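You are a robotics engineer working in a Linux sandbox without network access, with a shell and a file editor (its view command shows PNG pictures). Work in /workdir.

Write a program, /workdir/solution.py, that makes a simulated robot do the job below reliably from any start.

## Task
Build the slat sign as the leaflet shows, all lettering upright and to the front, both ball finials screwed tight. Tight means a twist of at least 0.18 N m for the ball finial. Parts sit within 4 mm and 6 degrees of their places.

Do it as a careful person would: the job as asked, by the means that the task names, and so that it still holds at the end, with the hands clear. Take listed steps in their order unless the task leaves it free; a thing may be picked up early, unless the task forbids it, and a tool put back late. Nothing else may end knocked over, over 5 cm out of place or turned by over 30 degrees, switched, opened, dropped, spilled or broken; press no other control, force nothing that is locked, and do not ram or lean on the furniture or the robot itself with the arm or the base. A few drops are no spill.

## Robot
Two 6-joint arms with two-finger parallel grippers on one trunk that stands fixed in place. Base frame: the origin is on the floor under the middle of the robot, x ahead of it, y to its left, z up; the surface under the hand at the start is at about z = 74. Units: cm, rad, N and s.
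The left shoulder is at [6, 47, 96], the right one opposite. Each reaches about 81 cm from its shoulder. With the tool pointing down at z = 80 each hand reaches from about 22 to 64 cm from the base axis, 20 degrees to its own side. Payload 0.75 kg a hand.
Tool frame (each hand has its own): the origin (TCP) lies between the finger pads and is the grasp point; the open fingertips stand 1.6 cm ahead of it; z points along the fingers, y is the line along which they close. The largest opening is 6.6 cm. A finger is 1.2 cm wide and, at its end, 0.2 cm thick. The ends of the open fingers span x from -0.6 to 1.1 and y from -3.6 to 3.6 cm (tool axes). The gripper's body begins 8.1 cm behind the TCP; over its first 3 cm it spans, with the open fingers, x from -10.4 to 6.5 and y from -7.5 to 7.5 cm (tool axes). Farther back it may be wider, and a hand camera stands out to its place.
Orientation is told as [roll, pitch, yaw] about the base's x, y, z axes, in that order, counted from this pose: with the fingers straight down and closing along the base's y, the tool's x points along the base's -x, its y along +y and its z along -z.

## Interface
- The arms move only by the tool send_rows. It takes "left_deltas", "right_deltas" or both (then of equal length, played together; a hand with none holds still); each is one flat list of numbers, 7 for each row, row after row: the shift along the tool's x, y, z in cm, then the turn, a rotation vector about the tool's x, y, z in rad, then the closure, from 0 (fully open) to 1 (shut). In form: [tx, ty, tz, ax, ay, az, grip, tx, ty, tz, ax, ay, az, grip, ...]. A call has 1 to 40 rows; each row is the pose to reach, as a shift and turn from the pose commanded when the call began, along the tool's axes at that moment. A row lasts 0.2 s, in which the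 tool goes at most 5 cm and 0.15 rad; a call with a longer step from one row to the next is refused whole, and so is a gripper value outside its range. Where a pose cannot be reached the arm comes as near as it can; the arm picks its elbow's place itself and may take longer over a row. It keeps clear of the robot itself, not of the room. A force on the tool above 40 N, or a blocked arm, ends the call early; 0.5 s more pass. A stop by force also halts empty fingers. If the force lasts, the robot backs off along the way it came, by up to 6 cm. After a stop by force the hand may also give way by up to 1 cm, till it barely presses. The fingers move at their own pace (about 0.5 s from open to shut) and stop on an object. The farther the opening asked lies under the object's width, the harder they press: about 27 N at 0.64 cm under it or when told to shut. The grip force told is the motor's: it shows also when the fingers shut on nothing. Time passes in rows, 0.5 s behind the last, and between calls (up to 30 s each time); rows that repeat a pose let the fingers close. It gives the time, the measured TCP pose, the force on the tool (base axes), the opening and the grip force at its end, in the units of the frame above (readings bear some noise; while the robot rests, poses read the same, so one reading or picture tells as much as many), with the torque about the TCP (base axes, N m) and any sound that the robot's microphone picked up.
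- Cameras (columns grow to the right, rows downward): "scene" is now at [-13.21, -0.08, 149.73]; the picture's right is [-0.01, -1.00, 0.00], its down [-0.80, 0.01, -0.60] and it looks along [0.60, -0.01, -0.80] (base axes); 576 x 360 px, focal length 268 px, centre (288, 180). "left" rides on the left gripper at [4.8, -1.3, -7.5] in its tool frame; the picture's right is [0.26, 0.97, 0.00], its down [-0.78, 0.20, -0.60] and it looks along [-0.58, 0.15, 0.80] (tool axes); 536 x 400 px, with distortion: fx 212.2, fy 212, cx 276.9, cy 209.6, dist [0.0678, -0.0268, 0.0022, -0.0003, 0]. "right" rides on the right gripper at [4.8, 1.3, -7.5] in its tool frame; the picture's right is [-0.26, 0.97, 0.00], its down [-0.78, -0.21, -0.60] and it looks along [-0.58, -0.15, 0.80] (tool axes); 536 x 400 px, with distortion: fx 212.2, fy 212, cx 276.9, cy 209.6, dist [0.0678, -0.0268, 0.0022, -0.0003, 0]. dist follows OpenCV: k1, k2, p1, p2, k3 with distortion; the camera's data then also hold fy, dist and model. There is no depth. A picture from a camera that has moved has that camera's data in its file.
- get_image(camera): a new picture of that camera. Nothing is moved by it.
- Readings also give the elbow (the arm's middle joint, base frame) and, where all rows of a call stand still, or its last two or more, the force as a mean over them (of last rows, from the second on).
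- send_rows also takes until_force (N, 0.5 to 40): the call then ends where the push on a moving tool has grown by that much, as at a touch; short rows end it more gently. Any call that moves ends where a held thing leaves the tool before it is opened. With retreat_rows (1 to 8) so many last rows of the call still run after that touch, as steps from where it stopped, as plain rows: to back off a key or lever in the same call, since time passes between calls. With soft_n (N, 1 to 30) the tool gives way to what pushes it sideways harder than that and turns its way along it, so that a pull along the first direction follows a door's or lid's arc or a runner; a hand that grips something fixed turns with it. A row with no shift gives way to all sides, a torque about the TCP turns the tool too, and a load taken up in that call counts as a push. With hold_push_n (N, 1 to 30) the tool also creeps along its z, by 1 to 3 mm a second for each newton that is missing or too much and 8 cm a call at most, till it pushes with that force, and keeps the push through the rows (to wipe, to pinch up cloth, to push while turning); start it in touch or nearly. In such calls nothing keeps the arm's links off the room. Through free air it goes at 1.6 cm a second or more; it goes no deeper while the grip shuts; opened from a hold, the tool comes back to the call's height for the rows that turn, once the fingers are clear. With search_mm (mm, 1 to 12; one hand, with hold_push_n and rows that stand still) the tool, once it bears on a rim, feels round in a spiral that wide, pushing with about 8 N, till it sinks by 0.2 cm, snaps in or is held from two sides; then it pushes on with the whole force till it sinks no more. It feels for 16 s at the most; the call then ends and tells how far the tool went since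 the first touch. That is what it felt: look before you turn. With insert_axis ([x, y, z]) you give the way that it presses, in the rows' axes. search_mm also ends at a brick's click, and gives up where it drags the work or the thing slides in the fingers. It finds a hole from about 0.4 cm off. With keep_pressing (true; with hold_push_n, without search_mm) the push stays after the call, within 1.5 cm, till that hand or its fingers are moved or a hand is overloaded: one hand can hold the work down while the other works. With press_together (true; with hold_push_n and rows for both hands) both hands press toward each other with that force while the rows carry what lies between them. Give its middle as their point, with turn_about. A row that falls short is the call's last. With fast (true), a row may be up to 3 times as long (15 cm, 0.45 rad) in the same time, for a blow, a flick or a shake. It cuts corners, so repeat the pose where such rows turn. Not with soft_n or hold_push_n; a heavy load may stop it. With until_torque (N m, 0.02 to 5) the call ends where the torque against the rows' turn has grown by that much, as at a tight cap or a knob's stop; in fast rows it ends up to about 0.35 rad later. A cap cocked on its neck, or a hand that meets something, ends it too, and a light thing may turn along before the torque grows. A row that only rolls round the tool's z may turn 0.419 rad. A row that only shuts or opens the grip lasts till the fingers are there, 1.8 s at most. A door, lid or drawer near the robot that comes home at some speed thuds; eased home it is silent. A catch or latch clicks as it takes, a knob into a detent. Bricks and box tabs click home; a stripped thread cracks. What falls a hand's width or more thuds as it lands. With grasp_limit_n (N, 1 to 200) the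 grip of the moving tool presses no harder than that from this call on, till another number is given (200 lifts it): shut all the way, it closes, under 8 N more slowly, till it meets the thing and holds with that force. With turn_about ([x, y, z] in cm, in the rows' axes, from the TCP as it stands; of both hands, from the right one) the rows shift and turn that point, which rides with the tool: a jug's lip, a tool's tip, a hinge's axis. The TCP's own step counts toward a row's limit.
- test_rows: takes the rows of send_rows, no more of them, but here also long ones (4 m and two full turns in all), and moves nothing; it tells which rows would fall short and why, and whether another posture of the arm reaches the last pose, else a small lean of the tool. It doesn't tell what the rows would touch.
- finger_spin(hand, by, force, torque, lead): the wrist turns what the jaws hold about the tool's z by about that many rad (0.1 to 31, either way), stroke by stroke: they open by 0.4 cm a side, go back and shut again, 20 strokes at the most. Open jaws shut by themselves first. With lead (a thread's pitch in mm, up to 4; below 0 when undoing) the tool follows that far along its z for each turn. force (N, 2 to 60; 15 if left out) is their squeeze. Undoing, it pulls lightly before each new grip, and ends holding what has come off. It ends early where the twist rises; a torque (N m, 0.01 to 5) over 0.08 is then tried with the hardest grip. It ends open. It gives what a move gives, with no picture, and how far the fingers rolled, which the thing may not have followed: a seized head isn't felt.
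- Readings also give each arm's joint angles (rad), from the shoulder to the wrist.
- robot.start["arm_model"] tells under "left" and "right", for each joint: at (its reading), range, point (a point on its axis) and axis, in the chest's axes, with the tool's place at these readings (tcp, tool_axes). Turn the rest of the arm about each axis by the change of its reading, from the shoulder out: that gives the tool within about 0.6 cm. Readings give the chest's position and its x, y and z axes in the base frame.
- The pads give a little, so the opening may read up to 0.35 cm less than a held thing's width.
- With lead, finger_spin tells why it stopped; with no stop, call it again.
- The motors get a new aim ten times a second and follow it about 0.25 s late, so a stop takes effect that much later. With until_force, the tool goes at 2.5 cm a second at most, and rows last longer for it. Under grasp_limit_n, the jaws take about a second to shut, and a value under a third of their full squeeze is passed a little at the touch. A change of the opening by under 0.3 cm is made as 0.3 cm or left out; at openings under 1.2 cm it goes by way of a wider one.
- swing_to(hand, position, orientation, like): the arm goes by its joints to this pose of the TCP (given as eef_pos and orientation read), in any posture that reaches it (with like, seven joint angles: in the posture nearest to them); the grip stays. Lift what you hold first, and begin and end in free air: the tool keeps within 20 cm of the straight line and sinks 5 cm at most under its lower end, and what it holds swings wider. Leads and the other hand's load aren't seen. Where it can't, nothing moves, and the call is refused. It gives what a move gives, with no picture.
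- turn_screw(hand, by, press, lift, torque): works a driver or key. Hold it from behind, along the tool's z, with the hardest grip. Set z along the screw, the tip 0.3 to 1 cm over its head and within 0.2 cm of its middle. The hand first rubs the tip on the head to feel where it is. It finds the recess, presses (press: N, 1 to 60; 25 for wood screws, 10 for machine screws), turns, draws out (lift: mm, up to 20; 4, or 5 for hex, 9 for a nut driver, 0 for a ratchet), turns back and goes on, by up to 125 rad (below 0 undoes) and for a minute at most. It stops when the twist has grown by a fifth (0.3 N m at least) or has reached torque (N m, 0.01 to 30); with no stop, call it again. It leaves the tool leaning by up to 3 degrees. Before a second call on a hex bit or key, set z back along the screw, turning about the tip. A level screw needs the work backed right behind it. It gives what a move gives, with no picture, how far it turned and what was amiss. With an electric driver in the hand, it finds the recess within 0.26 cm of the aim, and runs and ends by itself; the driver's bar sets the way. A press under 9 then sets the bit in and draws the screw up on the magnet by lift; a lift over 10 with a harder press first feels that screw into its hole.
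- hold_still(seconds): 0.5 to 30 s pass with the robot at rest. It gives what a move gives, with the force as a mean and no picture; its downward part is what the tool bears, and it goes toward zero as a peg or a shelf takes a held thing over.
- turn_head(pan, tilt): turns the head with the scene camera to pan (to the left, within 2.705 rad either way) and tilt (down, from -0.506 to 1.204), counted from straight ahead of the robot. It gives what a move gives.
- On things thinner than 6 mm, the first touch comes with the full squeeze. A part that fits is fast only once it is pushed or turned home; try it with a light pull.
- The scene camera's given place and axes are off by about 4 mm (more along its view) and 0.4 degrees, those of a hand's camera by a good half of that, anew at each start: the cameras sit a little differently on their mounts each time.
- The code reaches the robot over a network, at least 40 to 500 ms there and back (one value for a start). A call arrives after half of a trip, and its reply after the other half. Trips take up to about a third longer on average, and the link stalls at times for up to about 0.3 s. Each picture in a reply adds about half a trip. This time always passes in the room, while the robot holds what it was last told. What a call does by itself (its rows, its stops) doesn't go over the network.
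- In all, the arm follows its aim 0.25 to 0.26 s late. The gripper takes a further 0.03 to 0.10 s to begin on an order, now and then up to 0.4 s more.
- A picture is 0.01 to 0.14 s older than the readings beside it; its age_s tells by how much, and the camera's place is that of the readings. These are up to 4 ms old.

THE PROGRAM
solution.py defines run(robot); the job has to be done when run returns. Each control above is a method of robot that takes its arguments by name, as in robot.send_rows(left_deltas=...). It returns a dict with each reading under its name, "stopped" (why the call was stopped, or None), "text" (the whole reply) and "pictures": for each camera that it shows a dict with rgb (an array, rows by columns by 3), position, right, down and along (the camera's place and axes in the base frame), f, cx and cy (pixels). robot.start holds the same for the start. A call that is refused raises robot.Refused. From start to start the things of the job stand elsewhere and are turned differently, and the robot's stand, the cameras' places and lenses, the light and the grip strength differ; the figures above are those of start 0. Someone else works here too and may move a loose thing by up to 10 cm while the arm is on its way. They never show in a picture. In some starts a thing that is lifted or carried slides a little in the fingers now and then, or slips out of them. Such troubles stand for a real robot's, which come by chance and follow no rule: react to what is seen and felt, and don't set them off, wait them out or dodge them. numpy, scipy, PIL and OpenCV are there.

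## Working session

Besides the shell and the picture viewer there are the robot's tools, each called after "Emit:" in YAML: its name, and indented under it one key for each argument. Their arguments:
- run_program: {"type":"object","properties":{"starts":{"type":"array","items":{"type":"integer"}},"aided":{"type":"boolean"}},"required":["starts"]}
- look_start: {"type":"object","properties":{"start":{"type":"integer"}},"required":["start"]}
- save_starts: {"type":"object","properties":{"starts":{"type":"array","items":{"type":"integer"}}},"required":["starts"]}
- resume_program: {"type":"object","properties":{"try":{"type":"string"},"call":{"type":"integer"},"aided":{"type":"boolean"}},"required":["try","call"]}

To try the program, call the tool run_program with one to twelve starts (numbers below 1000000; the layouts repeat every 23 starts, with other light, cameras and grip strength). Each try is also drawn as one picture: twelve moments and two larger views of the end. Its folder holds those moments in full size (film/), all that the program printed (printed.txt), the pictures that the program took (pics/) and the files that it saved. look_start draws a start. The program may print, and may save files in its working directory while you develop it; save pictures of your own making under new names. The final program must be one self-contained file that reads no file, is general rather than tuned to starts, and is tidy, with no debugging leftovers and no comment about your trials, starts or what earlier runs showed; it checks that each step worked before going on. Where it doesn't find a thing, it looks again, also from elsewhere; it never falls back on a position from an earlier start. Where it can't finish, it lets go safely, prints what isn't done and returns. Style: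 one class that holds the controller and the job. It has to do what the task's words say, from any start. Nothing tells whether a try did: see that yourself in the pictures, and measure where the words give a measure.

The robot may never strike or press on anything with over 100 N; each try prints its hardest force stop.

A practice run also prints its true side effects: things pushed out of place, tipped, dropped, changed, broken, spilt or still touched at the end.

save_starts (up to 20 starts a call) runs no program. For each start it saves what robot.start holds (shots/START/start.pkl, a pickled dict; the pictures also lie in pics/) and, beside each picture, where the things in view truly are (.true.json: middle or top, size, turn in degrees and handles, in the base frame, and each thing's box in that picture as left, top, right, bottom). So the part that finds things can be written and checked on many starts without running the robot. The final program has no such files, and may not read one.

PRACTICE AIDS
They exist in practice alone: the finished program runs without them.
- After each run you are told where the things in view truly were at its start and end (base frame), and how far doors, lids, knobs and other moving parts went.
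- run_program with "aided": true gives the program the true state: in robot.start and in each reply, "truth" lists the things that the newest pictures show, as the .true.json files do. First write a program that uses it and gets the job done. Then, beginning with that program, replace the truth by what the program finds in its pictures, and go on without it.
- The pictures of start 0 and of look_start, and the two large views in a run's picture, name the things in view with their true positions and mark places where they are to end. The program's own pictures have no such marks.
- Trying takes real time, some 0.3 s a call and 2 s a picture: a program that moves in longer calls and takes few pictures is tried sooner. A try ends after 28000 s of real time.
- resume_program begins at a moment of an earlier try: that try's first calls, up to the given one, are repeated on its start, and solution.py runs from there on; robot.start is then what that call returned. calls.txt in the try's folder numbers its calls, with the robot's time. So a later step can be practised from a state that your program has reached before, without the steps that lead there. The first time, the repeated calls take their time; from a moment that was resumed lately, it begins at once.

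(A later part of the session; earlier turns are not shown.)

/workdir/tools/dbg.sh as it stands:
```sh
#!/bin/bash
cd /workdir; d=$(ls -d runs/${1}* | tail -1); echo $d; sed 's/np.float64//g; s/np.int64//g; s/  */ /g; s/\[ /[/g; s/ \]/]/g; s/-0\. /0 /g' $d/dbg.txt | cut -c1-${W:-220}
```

View /workdir/start0/pics/000_scene.png

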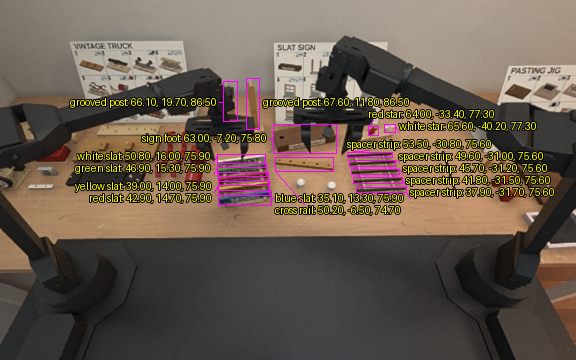

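```bash
cd /workdir && for r in 032 033 034; do echo "=== $r"; sed -n '/^def main/,$p' runs/${r}_start0/solution.py; W=200 tools/dbg.sh $r; cat runs/${r}_start0/printed.txt | head -20; done
```

```text
=== 032
def main(robot):
    b=load(robot,'029_start0','pressed'); trace_views(b)
    for k,(parts,joint) in enumerate(b.steps()):
        if k>=13 and joint.parent.world[1,3]<0: break
    arm=b.right; part=arm.held; joint.way=pose(axes=(inv(joint.seat())@part.world)[:3,:3])
    b.hang(part,joint.parent); arm.held=None; b.press(arm,0*Z)
    for stroke in range(12):
        b.grip(arm,4.4); b.roll(arm,-2.8-joints_for(arm.side,arm.aim)[5]); t0=b.reply['right_torque'][2]
        arm.drag[:5,0]+=.7*(joints_for(arm.side, arm.aim) + sag(arm.side, arm.q) - arm.q-arm.drag[:,0])[:5]
        b.loosen(part,[.02,.02,.12,.003,.003,0]); b.watch(arm.other,part,joint)
        ms=[]
        for _ in range(3):
            miss=apply(part.world,2.3*Z)-arm.hand.world[:3,3]; ms.append(miss)
            if length(miss*(1,1,.5))<.1: break
            b.slide(arm,miss)
        b.grip(arm,0,grasp_limit_n=12)
        h=(inv(joint.seat())@part.world)[2,3]
        if h<.17: break
        out=[]
        for goal in (0,2.8):
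            b.roll(arm,goal-joints_for(arm.side,arm.aim)[5]); out+=[b.reply['right_torque'][2],*(apply(part.world,2.3*Z)-arm.hand.world[:3,3])]
        print(stroke,np.array(out),t0,arm.width,'miss',*ms,fin(b))
    save(b,'near')
    for i in range(14):
        b.roll(arm,.4); b.picture(arm.other); print(arm.q[5],b.reply['right_torque'],b.reply['right_grasp_force'],joints_for(arm.side,arm.aim)[5]-arm.q[5],fin(b))
runs/032_start0
# 701 seen 3 [[0.03, -0.08, 0.76]] [0.62 0.39 0.54]
0 [0.1 0.11 0.11 0.02 0.06 0.14 -0.01 0.06] -0.05 2.56 miss [0.6 0.25 0.29] [0.09 0.13 -0.06] [0.03 0.01 -0.01] [([27.8, -1.1, 75.8], -85.0, 0)]
# 709 seen 3 [[0.05, -0.09, 0.71]] [0.57 0.36 0.54]
1 [0.09 0.06 0.1 -0.02 0.06 0.08 -0.01 -0.03] -0.04 2.66 miss [0.01 -0.02 -0.02] [([27.8, -1.1, 75.8], -85.0, 0)]
# 715 seen 3 [[0.06, -0.09, 0.64]] [0.55 0.35 0.55]
2 [0.1 -0.04 0.1 0.01 0.08 0.01 0.12 0.] -0.07 2.68 miss [0.08 0.04 -0.16] [-0.12 0. -0.09] [0.03 0.14 0.15] [([27.8, -1.1, 75.8], -85.0, 0)]
# 724 seen 3 [[0.07, -0.09, 0.57]] [0.53 0.35 0.56]
3 [0.11 -0.02 0.07 -0.07 0.1 -0.03 0. -0.07] -0.04 2.68 miss [-0.04 0.11 -0.11] [-0.04 0. 0.] [([27.8, -1.1, 75.8], -85.0, 0)]
# 731 seen 3 [[0.08, -0.1, 0.51]] [0.52 0.35 0.57]
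4 [0.11 0.03 0.1 0.13 0.15 0.07 0.13 0.14] -0.06 2.54 miss [-0.05 -0.13 -0.13] [0.01 0.01 0.15] [([27.8, -1.1, 75.8], -85.0, 0)]
# 738 seen 3 [[0.08, -0.1, 0.42]] [0.51 0.34 0.57]
5 [0.08 -0.02 0.07 0.01 0.12 0.03 0.08 0.] -0.04 2.68 miss [0.08 0.02 0.02] [([27.8, -1.1, 75.8], -85.0, 0)]
# 744 seen 3 [[0.09, -0.1, 0.35]] [0.51 0.35 0.59]
# 747 send_rows STOPPED stopped in row 8 (right hand): the held thing left the tool; the commanded pose is now the measured one
# 747 send_rows stopped in row 8 (right hand): the held thing left the tool; the commanded pose is now the measured one
6 [0.13 0.06 0.09 -0.15 -0.03 0.2 -0.44 -0.28] -0.07 0.08 miss [0.06 0.03 -0.11] [([28.9, -1.6, 75.8], -92.0, 0)]
# 750 seen 0 [[0.09, -0.1, 0.35]] [0.55 0.4 1.34]
# 751 send_rows STOPPED stopped in row 8 (right hand): the arm was blocked (hand on something outside); the commanded pose is now the measured one
# 751 send_rows stops so far: 1 | stopped in row 8 (right hand): the arm was blocked (hand on something outside); the commanded pose is now the measured one
# 752 send_rows STOPPED stopped in row 11 (right hand): the arm was blocked (hand on something outside); the commanded pose is now the measured one
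# 752 send_rows stops so far: 2 | stopped in row 11 (right hand): the arm was blocked (hand on something outside); the commanded pose is now the measured one
# 753 send_rows STOPPED stopped in row 11 (right hand): the arm was blocked (hand on something outside); the commanded pose is now the measured one
# 753 send_rows stops so far: 3 | stopped in row 11 (right hand): the arm was blocked (hand on something outside); the commanded pose is now the measured one
# 754 send_rows stops so far: 3
# 755 send_rows stops so far: 3
# 756 send_rows stops so far: 3
7 [0.06 -2.89 2.6 -1.27 0.09 -2.92 2.68 -1.2] -0.34 0.0 miss [-4.24 2.98 -0.83] [-4.49 3.33 -0.78] [-3.87 3.41 -1.07] [([30.5, -0.9, 75.8], -83.0, 0)]
# 757 send_rows stops so far: 3
# 758 send_rows stops so far: 3
# 759 seen 0 [[0.09, -0.1, 0.35]] [0.59 0.45 1.8]
# 760 send_rows stops so far: 3
# 761 send_rows stops so far: 3
# 762 send_rows stops so far: 3
# 763 send_rows stops so far: 3
# 764 send_rows stops so far: 3
# 765 send_rows stops so far: 3
8 [-0.01 0.31 0.09 -0.48 0.27 0.13 0.63 -1.06] -0.09 0.0 miss [-3.46 2.86 -1.72] [-2.5 2.3 -1.75] [-2.34 2.27 -1.78] [([28.2, -0.3, 76.2], -95.0, 2)]
# 766 send_rows stops so far: 3
# 767 send_rows stops so far: 3
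# 768 seen 0 [[0.09, -0.1, 0.35]] [0.62 0.49 2.16]
# 769 send_rows stops so far: 3
# 770 send_rows stops so far: 3
# 771 send_rows stops so far: 3
# 772 send_rows stops so far: 3
# 773 send_rows stops so far: 3
# 774 send_rows stops so far: 3
9 [0.03 2.31 -0.92 0.22 0.07 3.06 -1.67 0.57] -0.25 0.0 miss [-1.41 0.92 -0.28] [-1.07 0.79 -0.07] [-1.02 0.75 -0.06] [([28.2, 1.4, 75.8], -95.0, 0)]
# 775 send_rows stops so far: 3
# 776 send_rows stops so far: 3
# 777 seen 0 [[0.09, -0.1, 0.35]] [0.65 0.53 2.47]
# 778 send_rows stops so far: 3
# 779 send_rows stops so far: 3
# 780 send_rows stops so far: 3
# 781 send_rows stops so far: 3
# 782 send_rows stops so far: 3
# 783 send_rows stops so far: 3
10 [0.01 2.08 -1.24 1.3 0.14 2.26 -1.54 1.41] 0.11 0.0 miss [1.2 -0.43 -0.93] [0.2 -0.36 -0.77] [0.06 -0.32 -0.74] [([28.8, 1.7, 75.8], -91.0, 0)]
# 784 send_rows stops so far: 3
# 785 send_rows STOPPED stopped in row 10 (right hand): the arm was blocked (hand on the other arm); the commanded pose is now the measured one
# 785 send_rows stops so far: 4 | stopped in row 10 (right hand): the arm was blocked (hand on the other arm); the commanded pose is now the measured one
# 786 seen 0 [[0.09, -0.1, 0.35]] [0.68 0.57 2.75]
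# 787 send_rows stops so far: 4
# 788 send_rows stops so far: 4
# 789 send_rows stops so far: 4
# 790 send_rows stops so far: 4
# 791 send_rows stops so far: 4
# 792 send_rows stops so far: 4
11 [0.1 -0.28 -0.27 0.22 0.06 -0.28 -0.26 0.38] 0.04 0.0 miss [-3.89 2.46 -0.09] [-2.47 1.29 0.21] [-1.95 1.14 0.2] [([29.7, 2.2, 75.8], -86.0, 0)]
== checkpoint near call 792 cpu 3
# 793 send_rows right hand out of reach, approached as far as the arm can: row 2 (row 2: joint 6 at its end (1 is at the shoulder); short by 0.1 cm and 0.192 rad) | stops so far: 4
3.057 [-0.02, 0.05, 0.03] 21.4 -6.14 [([29.7, 2.2, 75.8], -86.0, 0)]
# 795 send_rows right hand out of reach, approached as far as the arm can: row 1 (row 1: joint 6 at its end (1 is at the shoulder); short by 0.1 cm and 0.192 rad) | stops so far: 4
3.054 [0.04, -0.03, 0.06] 20.5 -5.738 [([29.7, 2.2, 75.8], -86.0, 0)]
# 797 send_rows right hand out of reach, approached as far as the arm can: row 1 (row 1: joint 6 at its end (1 is at the shoulder); short by 0.1 cm and 0.192 rad) | stops so far: 4
3.058 [0.01, -0.04, 0.08] 21.2 -5.342 [([29.7, 2.2, 75.8], -86.0, 0)]
# 799 send_rows right hand out of reach, approached as far as the arm can: row 1 (row 1: joint 6 at its end (1 is at the shoulder); short by 0.1 cm and 0.192 rad) | stops so far: 4
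3.059 [0.03, -0.04, 0.02] 21.3 -4.942 [([29.7, 2.2, 75.8], -86.0, 0)]
# 801 send_rows right hand out of reach, approached as far as the arm can: row 1 (row 1: joint 6 at its end (1 is at the shoulder); short by 0.1 cm and 0.192 rad) | stops so far: 4
3.059 [0.02, -0.06, 0.02] 21.2 -4.542 [([29.7, 2.2, 75.8], -86.0, 0)]
# 803 send_rows right hand out of reach, approached as far as the arm can: row 1 (row 1: joint 6 at its end (1 is at the shoulder); short by 0.1 cm and 0.192 rad) | stops so far: 4
3.059 [0.04, -0.02, -0.03] 20.9 -4.143 [([29.7, 2.2, 75.8], -86.0, 0)]
# 805 send_rows right hand out of reach, approached as far as the arm can: row 1 (row 1: joint 6 at its end (1 is at the shoulder); short by 0.1 cm and 0.192 rad) | stops so far: 4
3.057 [-0.04, -0.02, -0.04] 21.3 -3.74 [([29.7, 2.2, 75.8], -86.0, 0)]
# 807 send_rows right hand out of reach, approached as far as the arm can: row 1 (row 1: joint 6 at its end (1 is at the shoulder); short by 0.1 cm and 0.192 rad) | stops so far: 4
3.057 [-0.04, 0.01, 0.0] 21.2 -3.341 [([29.7, 2.2, 75.8], -86.0, 0)]
# 809 send_rows right hand out of reach, approached as far as the arm can: row 1 (row 1: joint 6 at its end (1 is at the shoulder); short by 0.1 cm and 0.192 rad) | stops so far: 4
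3.058 [0.01, -0.02, -0.01] 21.2 -2.941 [([29.7, 2.2, 75.8], -86.0, 0)]
# 811 send_rows right hand out of reach, approached as far as the arm can: row 1 (row 1: joint 6 at its end (1 is at the shoulder); short by 0.1 cm and 0.192 rad) | stops so far: 4
3.058 [0.04, -0.03, 0.0] 21.6 -2.542 [([29.7, 2.2, 75.8], -86.0, 0)]
# 813 send_rows right hand out of reach, approached as far as the arm can: row 1 (row 1: joint 6 at its end (1 is at the shoulder); short by 0.1 cm and 0.192 rad) | stops so far: 4
3.058 [-0.05, 0.03, -0.02] 20.6 -2.141 [([29.7, 2.2, 75.8], -86.0, 0)]
# 815 send_rows right hand out of reach, approached as far as the arm can: row 1 (row 1: joint 6 at its end (1 is at the shoulder); short by 0.1 cm and 0.192 rad) | stops so far: 4
3.059 [0.04, -0.03, 0.05] 21.1 -1.742 [([29.7, 2.2, 75.8], -86.0, 0)]
# 817 send_rows right hand out of reach, approached as far as the arm can: row 1 (row 1: joint 6 at its end (1 is at the shoulder); short by 0.1 cm and 0.192 rad) | stops so far: 4
3.058 [0.01, -0.01, 0.04] 20.6 -1.342 [([29.7, 2.2, 75.8], -86.0, 0)]
# 819 send_rows right hand out of reach, approached as far as the arm can: row 1 (row 1: joint 6 at its end (1 is at the shoulder); short by 0.1 cm and 0.192 rad) | stops so far: 4
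3.058 [-0.04, -0.03, 0.02] 21.5 -0.941 [([29.7, 2.2, 75.8], -86.0, 0)]
calls 820 cpu 3
=== 033
def main(robot):
    b=load(robot,'029_start0','pressed'); trace_views(b)
    arm=b.right; part=arm.held; post=min(b.posts,key=lambda p:p.world[1,3])
    b.screw(arm,part,post); b.grip(arm,5)
    b.picture(b.left); print([(t['name'],t['centre'],t['yaw']) for t in robot.truth if t['name'] in('sign foot','ball finial')])
    b.picture(arm); print([(t['name'],t['centre'],t['yaw']) for t in robot.truth if t['name'] in('sign foot','ball finial')])
runs/033_start0
take post left short [-0.06 0.02 -0.] width 2.34
0 3 [0.43 -0.03 0.47] [0.12 0.16 -0.06] [0.04 0.03 -0.08] 2.68 0.819 2.782 [0.07, -0.04, 0.09]
1 3 [-0.07 -0.2 -0.19] [-0.01 -0.04 -0.14] 2.66 0.759 2.792 [-0.09, 0.02, 0.04]
2 3 [-0.12 -0.2 -0.15] [-0.02 0.04 0.02] 2.66 0.682 2.797 [0.02, -0.06, 0.1]
3 3 [-0.04 -0.19 -0.06] [-0.05 0.05 -0.1] 2.66 0.597 2.792 [0.02, -0.1, 0.12]
4 3 [-0.13 -0.2 -0.09] [0.01 0.02 0.06] 2.68 0.502 2.798 [-0.05, 0.01, 0.1]
5 3 [-0.1 -0.22 -0.04] [-0.01 -0.05 -0.03] 2.66 0.427 2.785 [-0.11, 0.01, 0.07]
6 3 [-0.16 -0.19 -0.1] [-0.01 -0.12 -0.14] [-0.03 -0.02 -0.] 2.68 0.313 2.793 [-0.08, 0.0, 0.2]
# 754 send_rows STOPPED stopped in row 9 (right hand): the held thing left the tool; the commanded pose is now the measured one
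7 3 [-0.02 -0.16 -0.] [-0.01 0.07 -0.02] 0.0 0.26 -1.097 [0.04, -0.05, -0.01]
== checkpoint seated call 754 cpu 3
-1.074 [-0.03, 0.09, 0.07] 21.1 0.0 6.798 [-0.3, -1.1, 1.0]
-1.044 [-0.03, 0.07, 0.09] 20.7 0.0 6.57 [1.1, -0.7, 1.1]
-1.014 [0.0, 0.03, 0.08] 21.1 0.0 6.465 [0.8, -0.9, 1.3]
-0.98 [0.02, -0.03, 0.07] 20.7 0.0 3.213 [0.9, -0.8, 0.8]
-0.953 [0.02, -0.06, 0.08] 21.3 0.0 5.449 [0.7, -1.6, 1.1]
-0.926 [0.04, -0.01, 0.1] 21.2 0.0 9.127 [0.5, 0.3, -0.2]
-0.888 [-0.03, -0.03, 0.06] 21.5 0.0 0.465 [1.4, -1.1, 0.1]
-0.863 [-0.07, 0.16, 0.12] 21.5 0.0 6.133 [1.8, 0.3, 0.9]
-0.765 [0.1, 0.01, 0.12] 21.8 0.0 7.589 [0.6, 0.2, 1.2]
-0.667 [0.15, 0.04, 0.16] 20.4 0.0 9.458 [1.2, 0.3, 1.7]
-0.565 [0.14, -0.05, 0.13] 21.0 0.0 8.267 [0.0, -0.9, 0.5]
-0.469 [-0.03, 0.02, 0.13] 21.0 0.0 11.655 [1.5, -0.1, 0.5]
-0.365 [0.04, 0.02, 0.16] 21.3 0.0 8.217 [0.4, -0.3, 0.3]
-0.271 [-0.02, 0.02, 0.16] 21.7 0.0 14.211 [1.3, -1.3, 0.3]
[('sign foot', [27.9, -1.1, 75.8], -84.0)]
[('sign foot', [27.9, -1.1, 75.8], -84.0)]
calls 773 cpu 3
=== 034
def main(robot):
    def go(a,g=1,n=1,**kw):
        r=robot.send_rows(right_deltas=np.ravel([[0,0,0,0,0,a*(k+1)/n,g] for k in range(n)]).tolist(),**kw); return r
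    r=go(0,1,3,grasp_limit_n=200); p0=np.array(r['right_eef_pos']); cmd=r['right_joint angles'][6]
    r=go(3.6,1,12); cmd+=3.6
    for stroke in range(2):
        while cmd<2.75:
            t=r['right_torque'][2]; a=.2 if t<.13 else .04
            r=go(a); cmd+=a; d=np.array(r['right_eef_pos'])-p0
            print(round(cmd,2),r['right_torque'][2],round((cmd-r['right_joint angles'][6])*1000),d,r['right_grip_width'],r['right_grasp_force'],r['right_ft_force'])
            if r['right_torque'][2]>.5 or length(d)>.5 or r['stopped']: return
        go(0,.24,2); go(-5.5,.24,14); cmd-=5.5; r=go(0,1,3)
runs/034_start0
1.01 0.11 9 [-0.01 -0.11 -0.03] 2.62 26.5 [-0.4, 0.2, -0.4]
1.21 0.08 11 [-0.02 -0.11 -0.03] 2.62 25.9 [1.5, 0.5, 0.1]
1.41 0.21 11 [-0.05 -0.1 -0.03] 2.62 26.1 [-0.3, -1.5, -1.2]
1.45 0.23 7 [-0.06 -0.1 -0.03] 2.62 25.7 [0.0, -0.9, 0.2]
1.49 0.22 10 [-0.07 -0.1 -0.03] 2.62 26.6 [0.7, -0.2, 0.6]
1.53 0.2 10 [-0.07 -0.1 -0.03] 2.62 26.2 [-1.8, -0.2, -0.2]
1.57 0.3 12 [-0.09 -0.11 -0.02] 2.62 26.4 [-1.0, 0.3, -0.2]
1.61 0.29 14 [-0.1 -0.1 -0.02] 2.62 25.8 [-1.5, -1.0, -0.5]
1.65 0.29 12 [-0.1 -0.1 -0.02] 2.62 26.0 [-0.5, -2.6, -0.3]
1.69 0.34 17 [-0.11 -0.1 -0.02] 2.62 25.6 [-1.3, -1.4, 0.3]
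1.73 0.36 17 [-0.12 -0.09 -0.02] 2.62 25.9 [-0.2, -0.9, -0.1]
1.77 0.38 16 [-0.14 -0.06 -0.02] 2.64 26.1 [-1.1, -1.3, 0.3]
1.81 0.39 18 [-0.17 -0.01 -0.03] 2.62 26.1 [-1.5, -1.7, 0.1]
1.85 0.31 18 [-0.19 0.04 -0.03] 2.64 26.4 [-0.9, -1.9, -0.2]
1.89 0.2 14 [-0.18 0.08 -0.05] 2.64 26.7 [0.0, 1.0, -0.4]
1.93 0.16 14 [-0.18 0.15 -0.04] 2.62 26.1 [-0.6, -1.3, 0.0]
1.97 0.28 16 [-0.26 0.18 -0.06] 2.62 25.8 [-1.5, -0.4, 0.4]
2.01 0.26 16 [-0.28 0.23 -0.06] 2.6 25.7 [-0.2, 0.6, 0.2]
2.05 0.19 7 [-0.34 0.25 -0.04] 2.6 25.6 [0.1, 0.7, 0.2]
2.09 0.16 8 [-0.37 0.28 -0.04] 2.58 25.0 [0.3, 1.4, 0.1]
2.13 0.17 10 [-0.38 0.31 -0.05] 2.56 23.8 [-0.7, 0.8, 0.6]
2.17 0.21 12 [-0.37 0.35 -0.05] 2.54 23.9 [-0.5, 2.2, -0.2]
calls 24 cpu 0
```

```bash
cd /workdir && for r in 027 028; do echo "=== $r"; W=200 tools/dbg.sh $r; done; W=170 tools/dbg.sh 026 | tail -70
```

```text
=== 027
runs/027_start0
right 4 0 False
# 633 seen 0 [[37.36, -36.63, -23.86]] [2.3 2.77 1.84]
vantage [2.44 2.6] [(0), (40.0), (40.0), (180.0), (18)]
# 636 seen 0 [[37.36, -36.63, -23.86]] [2.3 2.77 2.11]
Traceback (most recent call last):
 File "solution.py", line 1770, in run
 try: main(r)
 ~~~~^^^
 File "solution.py", line 1796, in main
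 print(b.settle(arm,part,over(),joint.points,.04,.015)); b.watch(arm.other,part,joint)
 ~~~~~~~~^^^^^^^^^^^^^^^^^^^^^^^^^^^^^^^^^^^^^^^
 File "solution.py", line 1226, in settle
 self.steer(arm, goal @ inv(node.world) @ arm.hand.world)
 ~~~~~~~~~~^^^^^^^^^^^^^^^^^^^^^^^^^^^^^^^^^^^^^^^^^^^^^^
 File "solution.py", line 1210, in steer
 return self.follow(arm, way, pace)
 ~~~~~~~~~~~^^^^^^^^^^^^^^^^
 File "solution.py", line 1159, in follow
 done = self.send(arm, self.aims(arm, path[1:], heading, force))
 File "solution.py", line 1121, in send
 require(leeway(joints_for(arm.side, aims)).min() > -0.07, "a move is out of reach")
 ~~~~~~~^^^^^^^^^^^^^^^^^^^^^^^^^^^^^^^^^^^^^^^^^^^^^^^^^^^^^^^^^^^^^^^^^^^^^^^^^^^^
 File "solution.py", line 67, in require
 raise RuntimeError(trouble)
RuntimeError: a move is out of reach

calls 636 cpu 1
=== 028
runs/028_start0
sought finial [68.68 -41.65 74. 89.75]
take finial right short [0.08 -0.07 0.04] width 2.46
 held 1 2.46 [0.22 0.07 1.63 0.01 -0.01 0.]
# 661 seen 2 [[0.13, -0.3, 2.57]] [0.79 1.63 1.83]
vantage [0.82 1.17] [(0), (239.99999999999997), (55.0), (180.0), (14)]
# 665 seen 3 [[-0.17, -0.4, 2.82]] [0.74 0.5 0.58]
0.028
# 672 seen 3 [[0.02, -0.03, 1.4]] [0.77 0.51 0.62]
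0.031
# 679 seen 3 [[0.03, -0.02, 1.43]] [0.8 0.51 0.62]
[1.05 0.27 1.37 -0.07 1.52 -2.21] [([27.8, -1.1, 75.8], -85.0, 0)] 2.44
== checkpoint over call 680 cpu 5
[0.01 -0.06 -0.1] [2.2, 3.4, 1.5]
# 682 seen 3 [[0.1, -0.01, 1.25]] [0.8 0.51 0.6]
[([27.8, -1.1, 75.8], -85.0, 0)]
[0.03 0.01 -0.04] [2.2, 2.4, 0.7]
# 685 seen 3 [[0.09, 0.01, 1.0]] [0.8 0.5 0.6]
[([27.8, -1.1, 75.8], -85.0, 0)]
[-0.05 0.01 -0.22] [3.0, 3.6, 4.0]
# 688 seen 3 [[0.06, -0.05, 0.94]] [0.8 0.5 0.59]
[([27.8, -1.1, 75.8], -85.0, 0)]
[0.01 0.02 -0.04] [1.6, 2.2, 3.0]
# 691 seen 3 [[0.01, -0.05, 0.69]] [0.75 0.46 0.59]
[([27.8, -1.1, 75.8], -85.0, 0)]
== checkpoint on call 692 cpu 5
calls 692 cpu 5
# 497 seen 3 [[-0.07, -0.29, 10.68], [-0.11, -0.25, 11.9]] [1.11 0.74 0.46]
 settle 0.065
# 501 seen 3 [[0.03, 0.08, 9.63], [-0.01, -0.03, 10.73]] [1.07 0.7 0.43]
 path [-0.05 0 0.02] [4.9, -10.4, 1.7]
 path [-0.06 -0.02 -0.06] [4.0, -6.4, 1.4]
 path [-0.05 0.08 -0.01] [5.0, -9.7, 1.9]
 path [-0.1 0.06 -0.12] [4.5, -8.0, 1.3]
# 506 seen 3 [[-0.13, 0.16, 4.87], [-0.15, 0.07, 5.8]] [1.16 0.74 0.82]
in [1.93 1.]
down [0. 0.01 -0.03] [1.1, -1.4, 2.1] [[0.05, 0.11, 0.0], [0.05, 0.03, 0.06]]
vantage [1.22 1.37] [(2), (260.0), (55.0), (270.0), (18)]
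# 514 seen 3 [[-0.04, 0.0, -0.18], [-0.04, -0.01, -0.23]] [1.08 0.52 1.06]
after [-0.04 0 -0.21 -0.02 0.2 -0.06]
== checkpoint 10 call 514 cpu 4
plan spacer right 110 [0. 0. 0.15 0. 3.14 0.] 0.2 0.6
take spacer right short [0.08 0.09 -0.07] width 0.68
 held 1 0.68 [0.25 0. 1.65 0.01 -0.01 0.]
# 527 seen 1 [[-0.09, -0.11, 9.21], [-0.13, -0.07, 8.0]] [2.85 1.88 1.77]
vantage [1.5 1.99] [(0), (340.0), (55.0), (0.0), (18)]
# 531 seen 3 [[-0.21, -0.12, 9.32], [-0.27, -0.09, 7.97]] [0.82 1.06 0.69]
 settle 0.043
# 534 seen 3 [[0.04, -0.0, 7.76], [-0.0, -0.03, 6.61]] [0.69 0.94 0.68]
 path [-0.02 -0.12 -0.21] [2.7, 6.7, 1.9]
 path [0. -0.06 -0.01] [1.7, 2.2, 1.8]
 path [-0.04 -0.07 0.1] [3.0, 7.7, 1.2]
 path [-0.06 -0.14 -0.23] [2.6, 4.5, 1.2]
# 539 seen 3 [[0.11, 0.12, 3.26], [0.06, 0.01, 1.96]] [1. 1.03 1.05]
in [0.64 1.94]
down [-0.03 -0.08 -0.27] [1.1, 2.5, 1.8] [[-0.06, 0.03, 0.29], [-0.06, -0.02, 0.26]]
vantage [1.28 1.48] [(2), (100.0), (40.0), (0.0), (14)]
# 547 seen 2 [[0.01, 0.01, -0.04], [0.01, 0.02, -0.04]] [1.15 0.47 1.58]
after [0.01 0.01 -0.04 -0.44 0.03 0.03]
== checkpoint 11 call 547 cpu 7
plan red slat left 123 [0. 0. 1.7 3.14 0 0.] 0.2 0.938
take red slat left short [0.1 -0.01 0.01] width 0.68
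 held 1 0.68 [0.25 0 1.59 0 0.01 0.]
# 561 seen 1 [[-0.15, -0.05, 7.35], [-0.21, -0.14, 8.69]] [2.88 1.9 1.51]
vantage [1.12 1.7] [(1), (20.0), (55.0), (180.0), (14)]
# 565 seen 3 [[-0.05, -0.14, 7.51], [-0.08, -0.22, 8.54]] [0.97 0.81 0.48]
 settle 0.041
# 571 seen 3 [[-0.02, 0.03, 5.92], [-0.05, 0.02, 6.77]] [0.9 0.73 0.45]
 path [0. -0.02 0.05] [4.0, -7.2, 0.7]
 path [-0.04 -0.02 -0.08] [3.8, -5.4, 1.7]
 path [-0.05 -0.01 0.13] [4.0, -9.4, 1.7]
 path [-0.06 0.06 -0.19] [3.7, -7.7, 1.2]
# 576 seen 3 [[-0.14, 0.13, 1.23], [-0.16, 0.1, 2.15]] [0.93 0.77 0.82]
in [1.87 0.95]
down [0.01 0.05 -0.23] [2.0, -5.9, 2.1] [[0.16, -0.05, 0.18], [0.16, 0.01, 0.28]]
vantage [1.17 1.37] [(2), (260.0), (40.0), (270.0), (14)]
# 584 seen 3 [[-0.06, -0.08, -0.47], [-0.06, -0.12, -0.44]] [1.11 0.6 1.]
after [-0.06 -0.1 -0.45 0.81 -0.11 -0.11]
== checkpoint 12 call 584 cpu 11
plan cross rail right 175 [0. 0. 0.45 0. 3.14 0.] 0.0 1.99
take cross rail right short [0.08 0.01 -0.08] width 2.34
 held 1 2.34 [0.27 0.03 1.59 0 -0.01 0.]
# 599 seen 1 [[-0.1, -0.06, 4.37], [-0.1, 0.07, 4.3]] [1.87 1.88 0.9]
vantage [1.03 1.41] [(0), (340.0), (40.0), (180.0), (18)]
# 603 seen 3 [[-0.27, -0.03, 4.12], [-0.27, 0.09, 4.13]] [0.46 0.72 0.61]
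 settle 0.078
# 612 seen 3 [[0.01, 0.04, 2.58], [0.01, -0.07, 2.66]] [0.42 0.71 0.6]
 path [-0.04 0.01 0.13] [4.0, 7.9, 1.9]
# 614 seen 3 [[-0.01, 0.08, 1.2], [-0.02, -0.06, 1.29]] [0.52 0.68 0.81]
in [1.2 1.11]
down [-0.05 -0.05 -0.05] [2.7, 7.6, 2.7] [[-0.06, 0.15, 0.03], [-0.06, -0.03, 0.08]]
push [-0.02 -0.05 0.] [-0.9, -3.9, 6.6] [-0.04 -0.01 0.01]
vantage [0.69 1.05] [(2), (40.0), (40.0), (0.0), (18)]
# 621 seen 3 [[0.06, 0.07, 0.06], [0.06, 0.02, 0.05]] [0.59 0.54 0.62]
after [0.06 0.05 0.06 0.23 0.03 -0.17]
== checkpoint 13 call 621 cpu 14
calls 621 cpu 14
```

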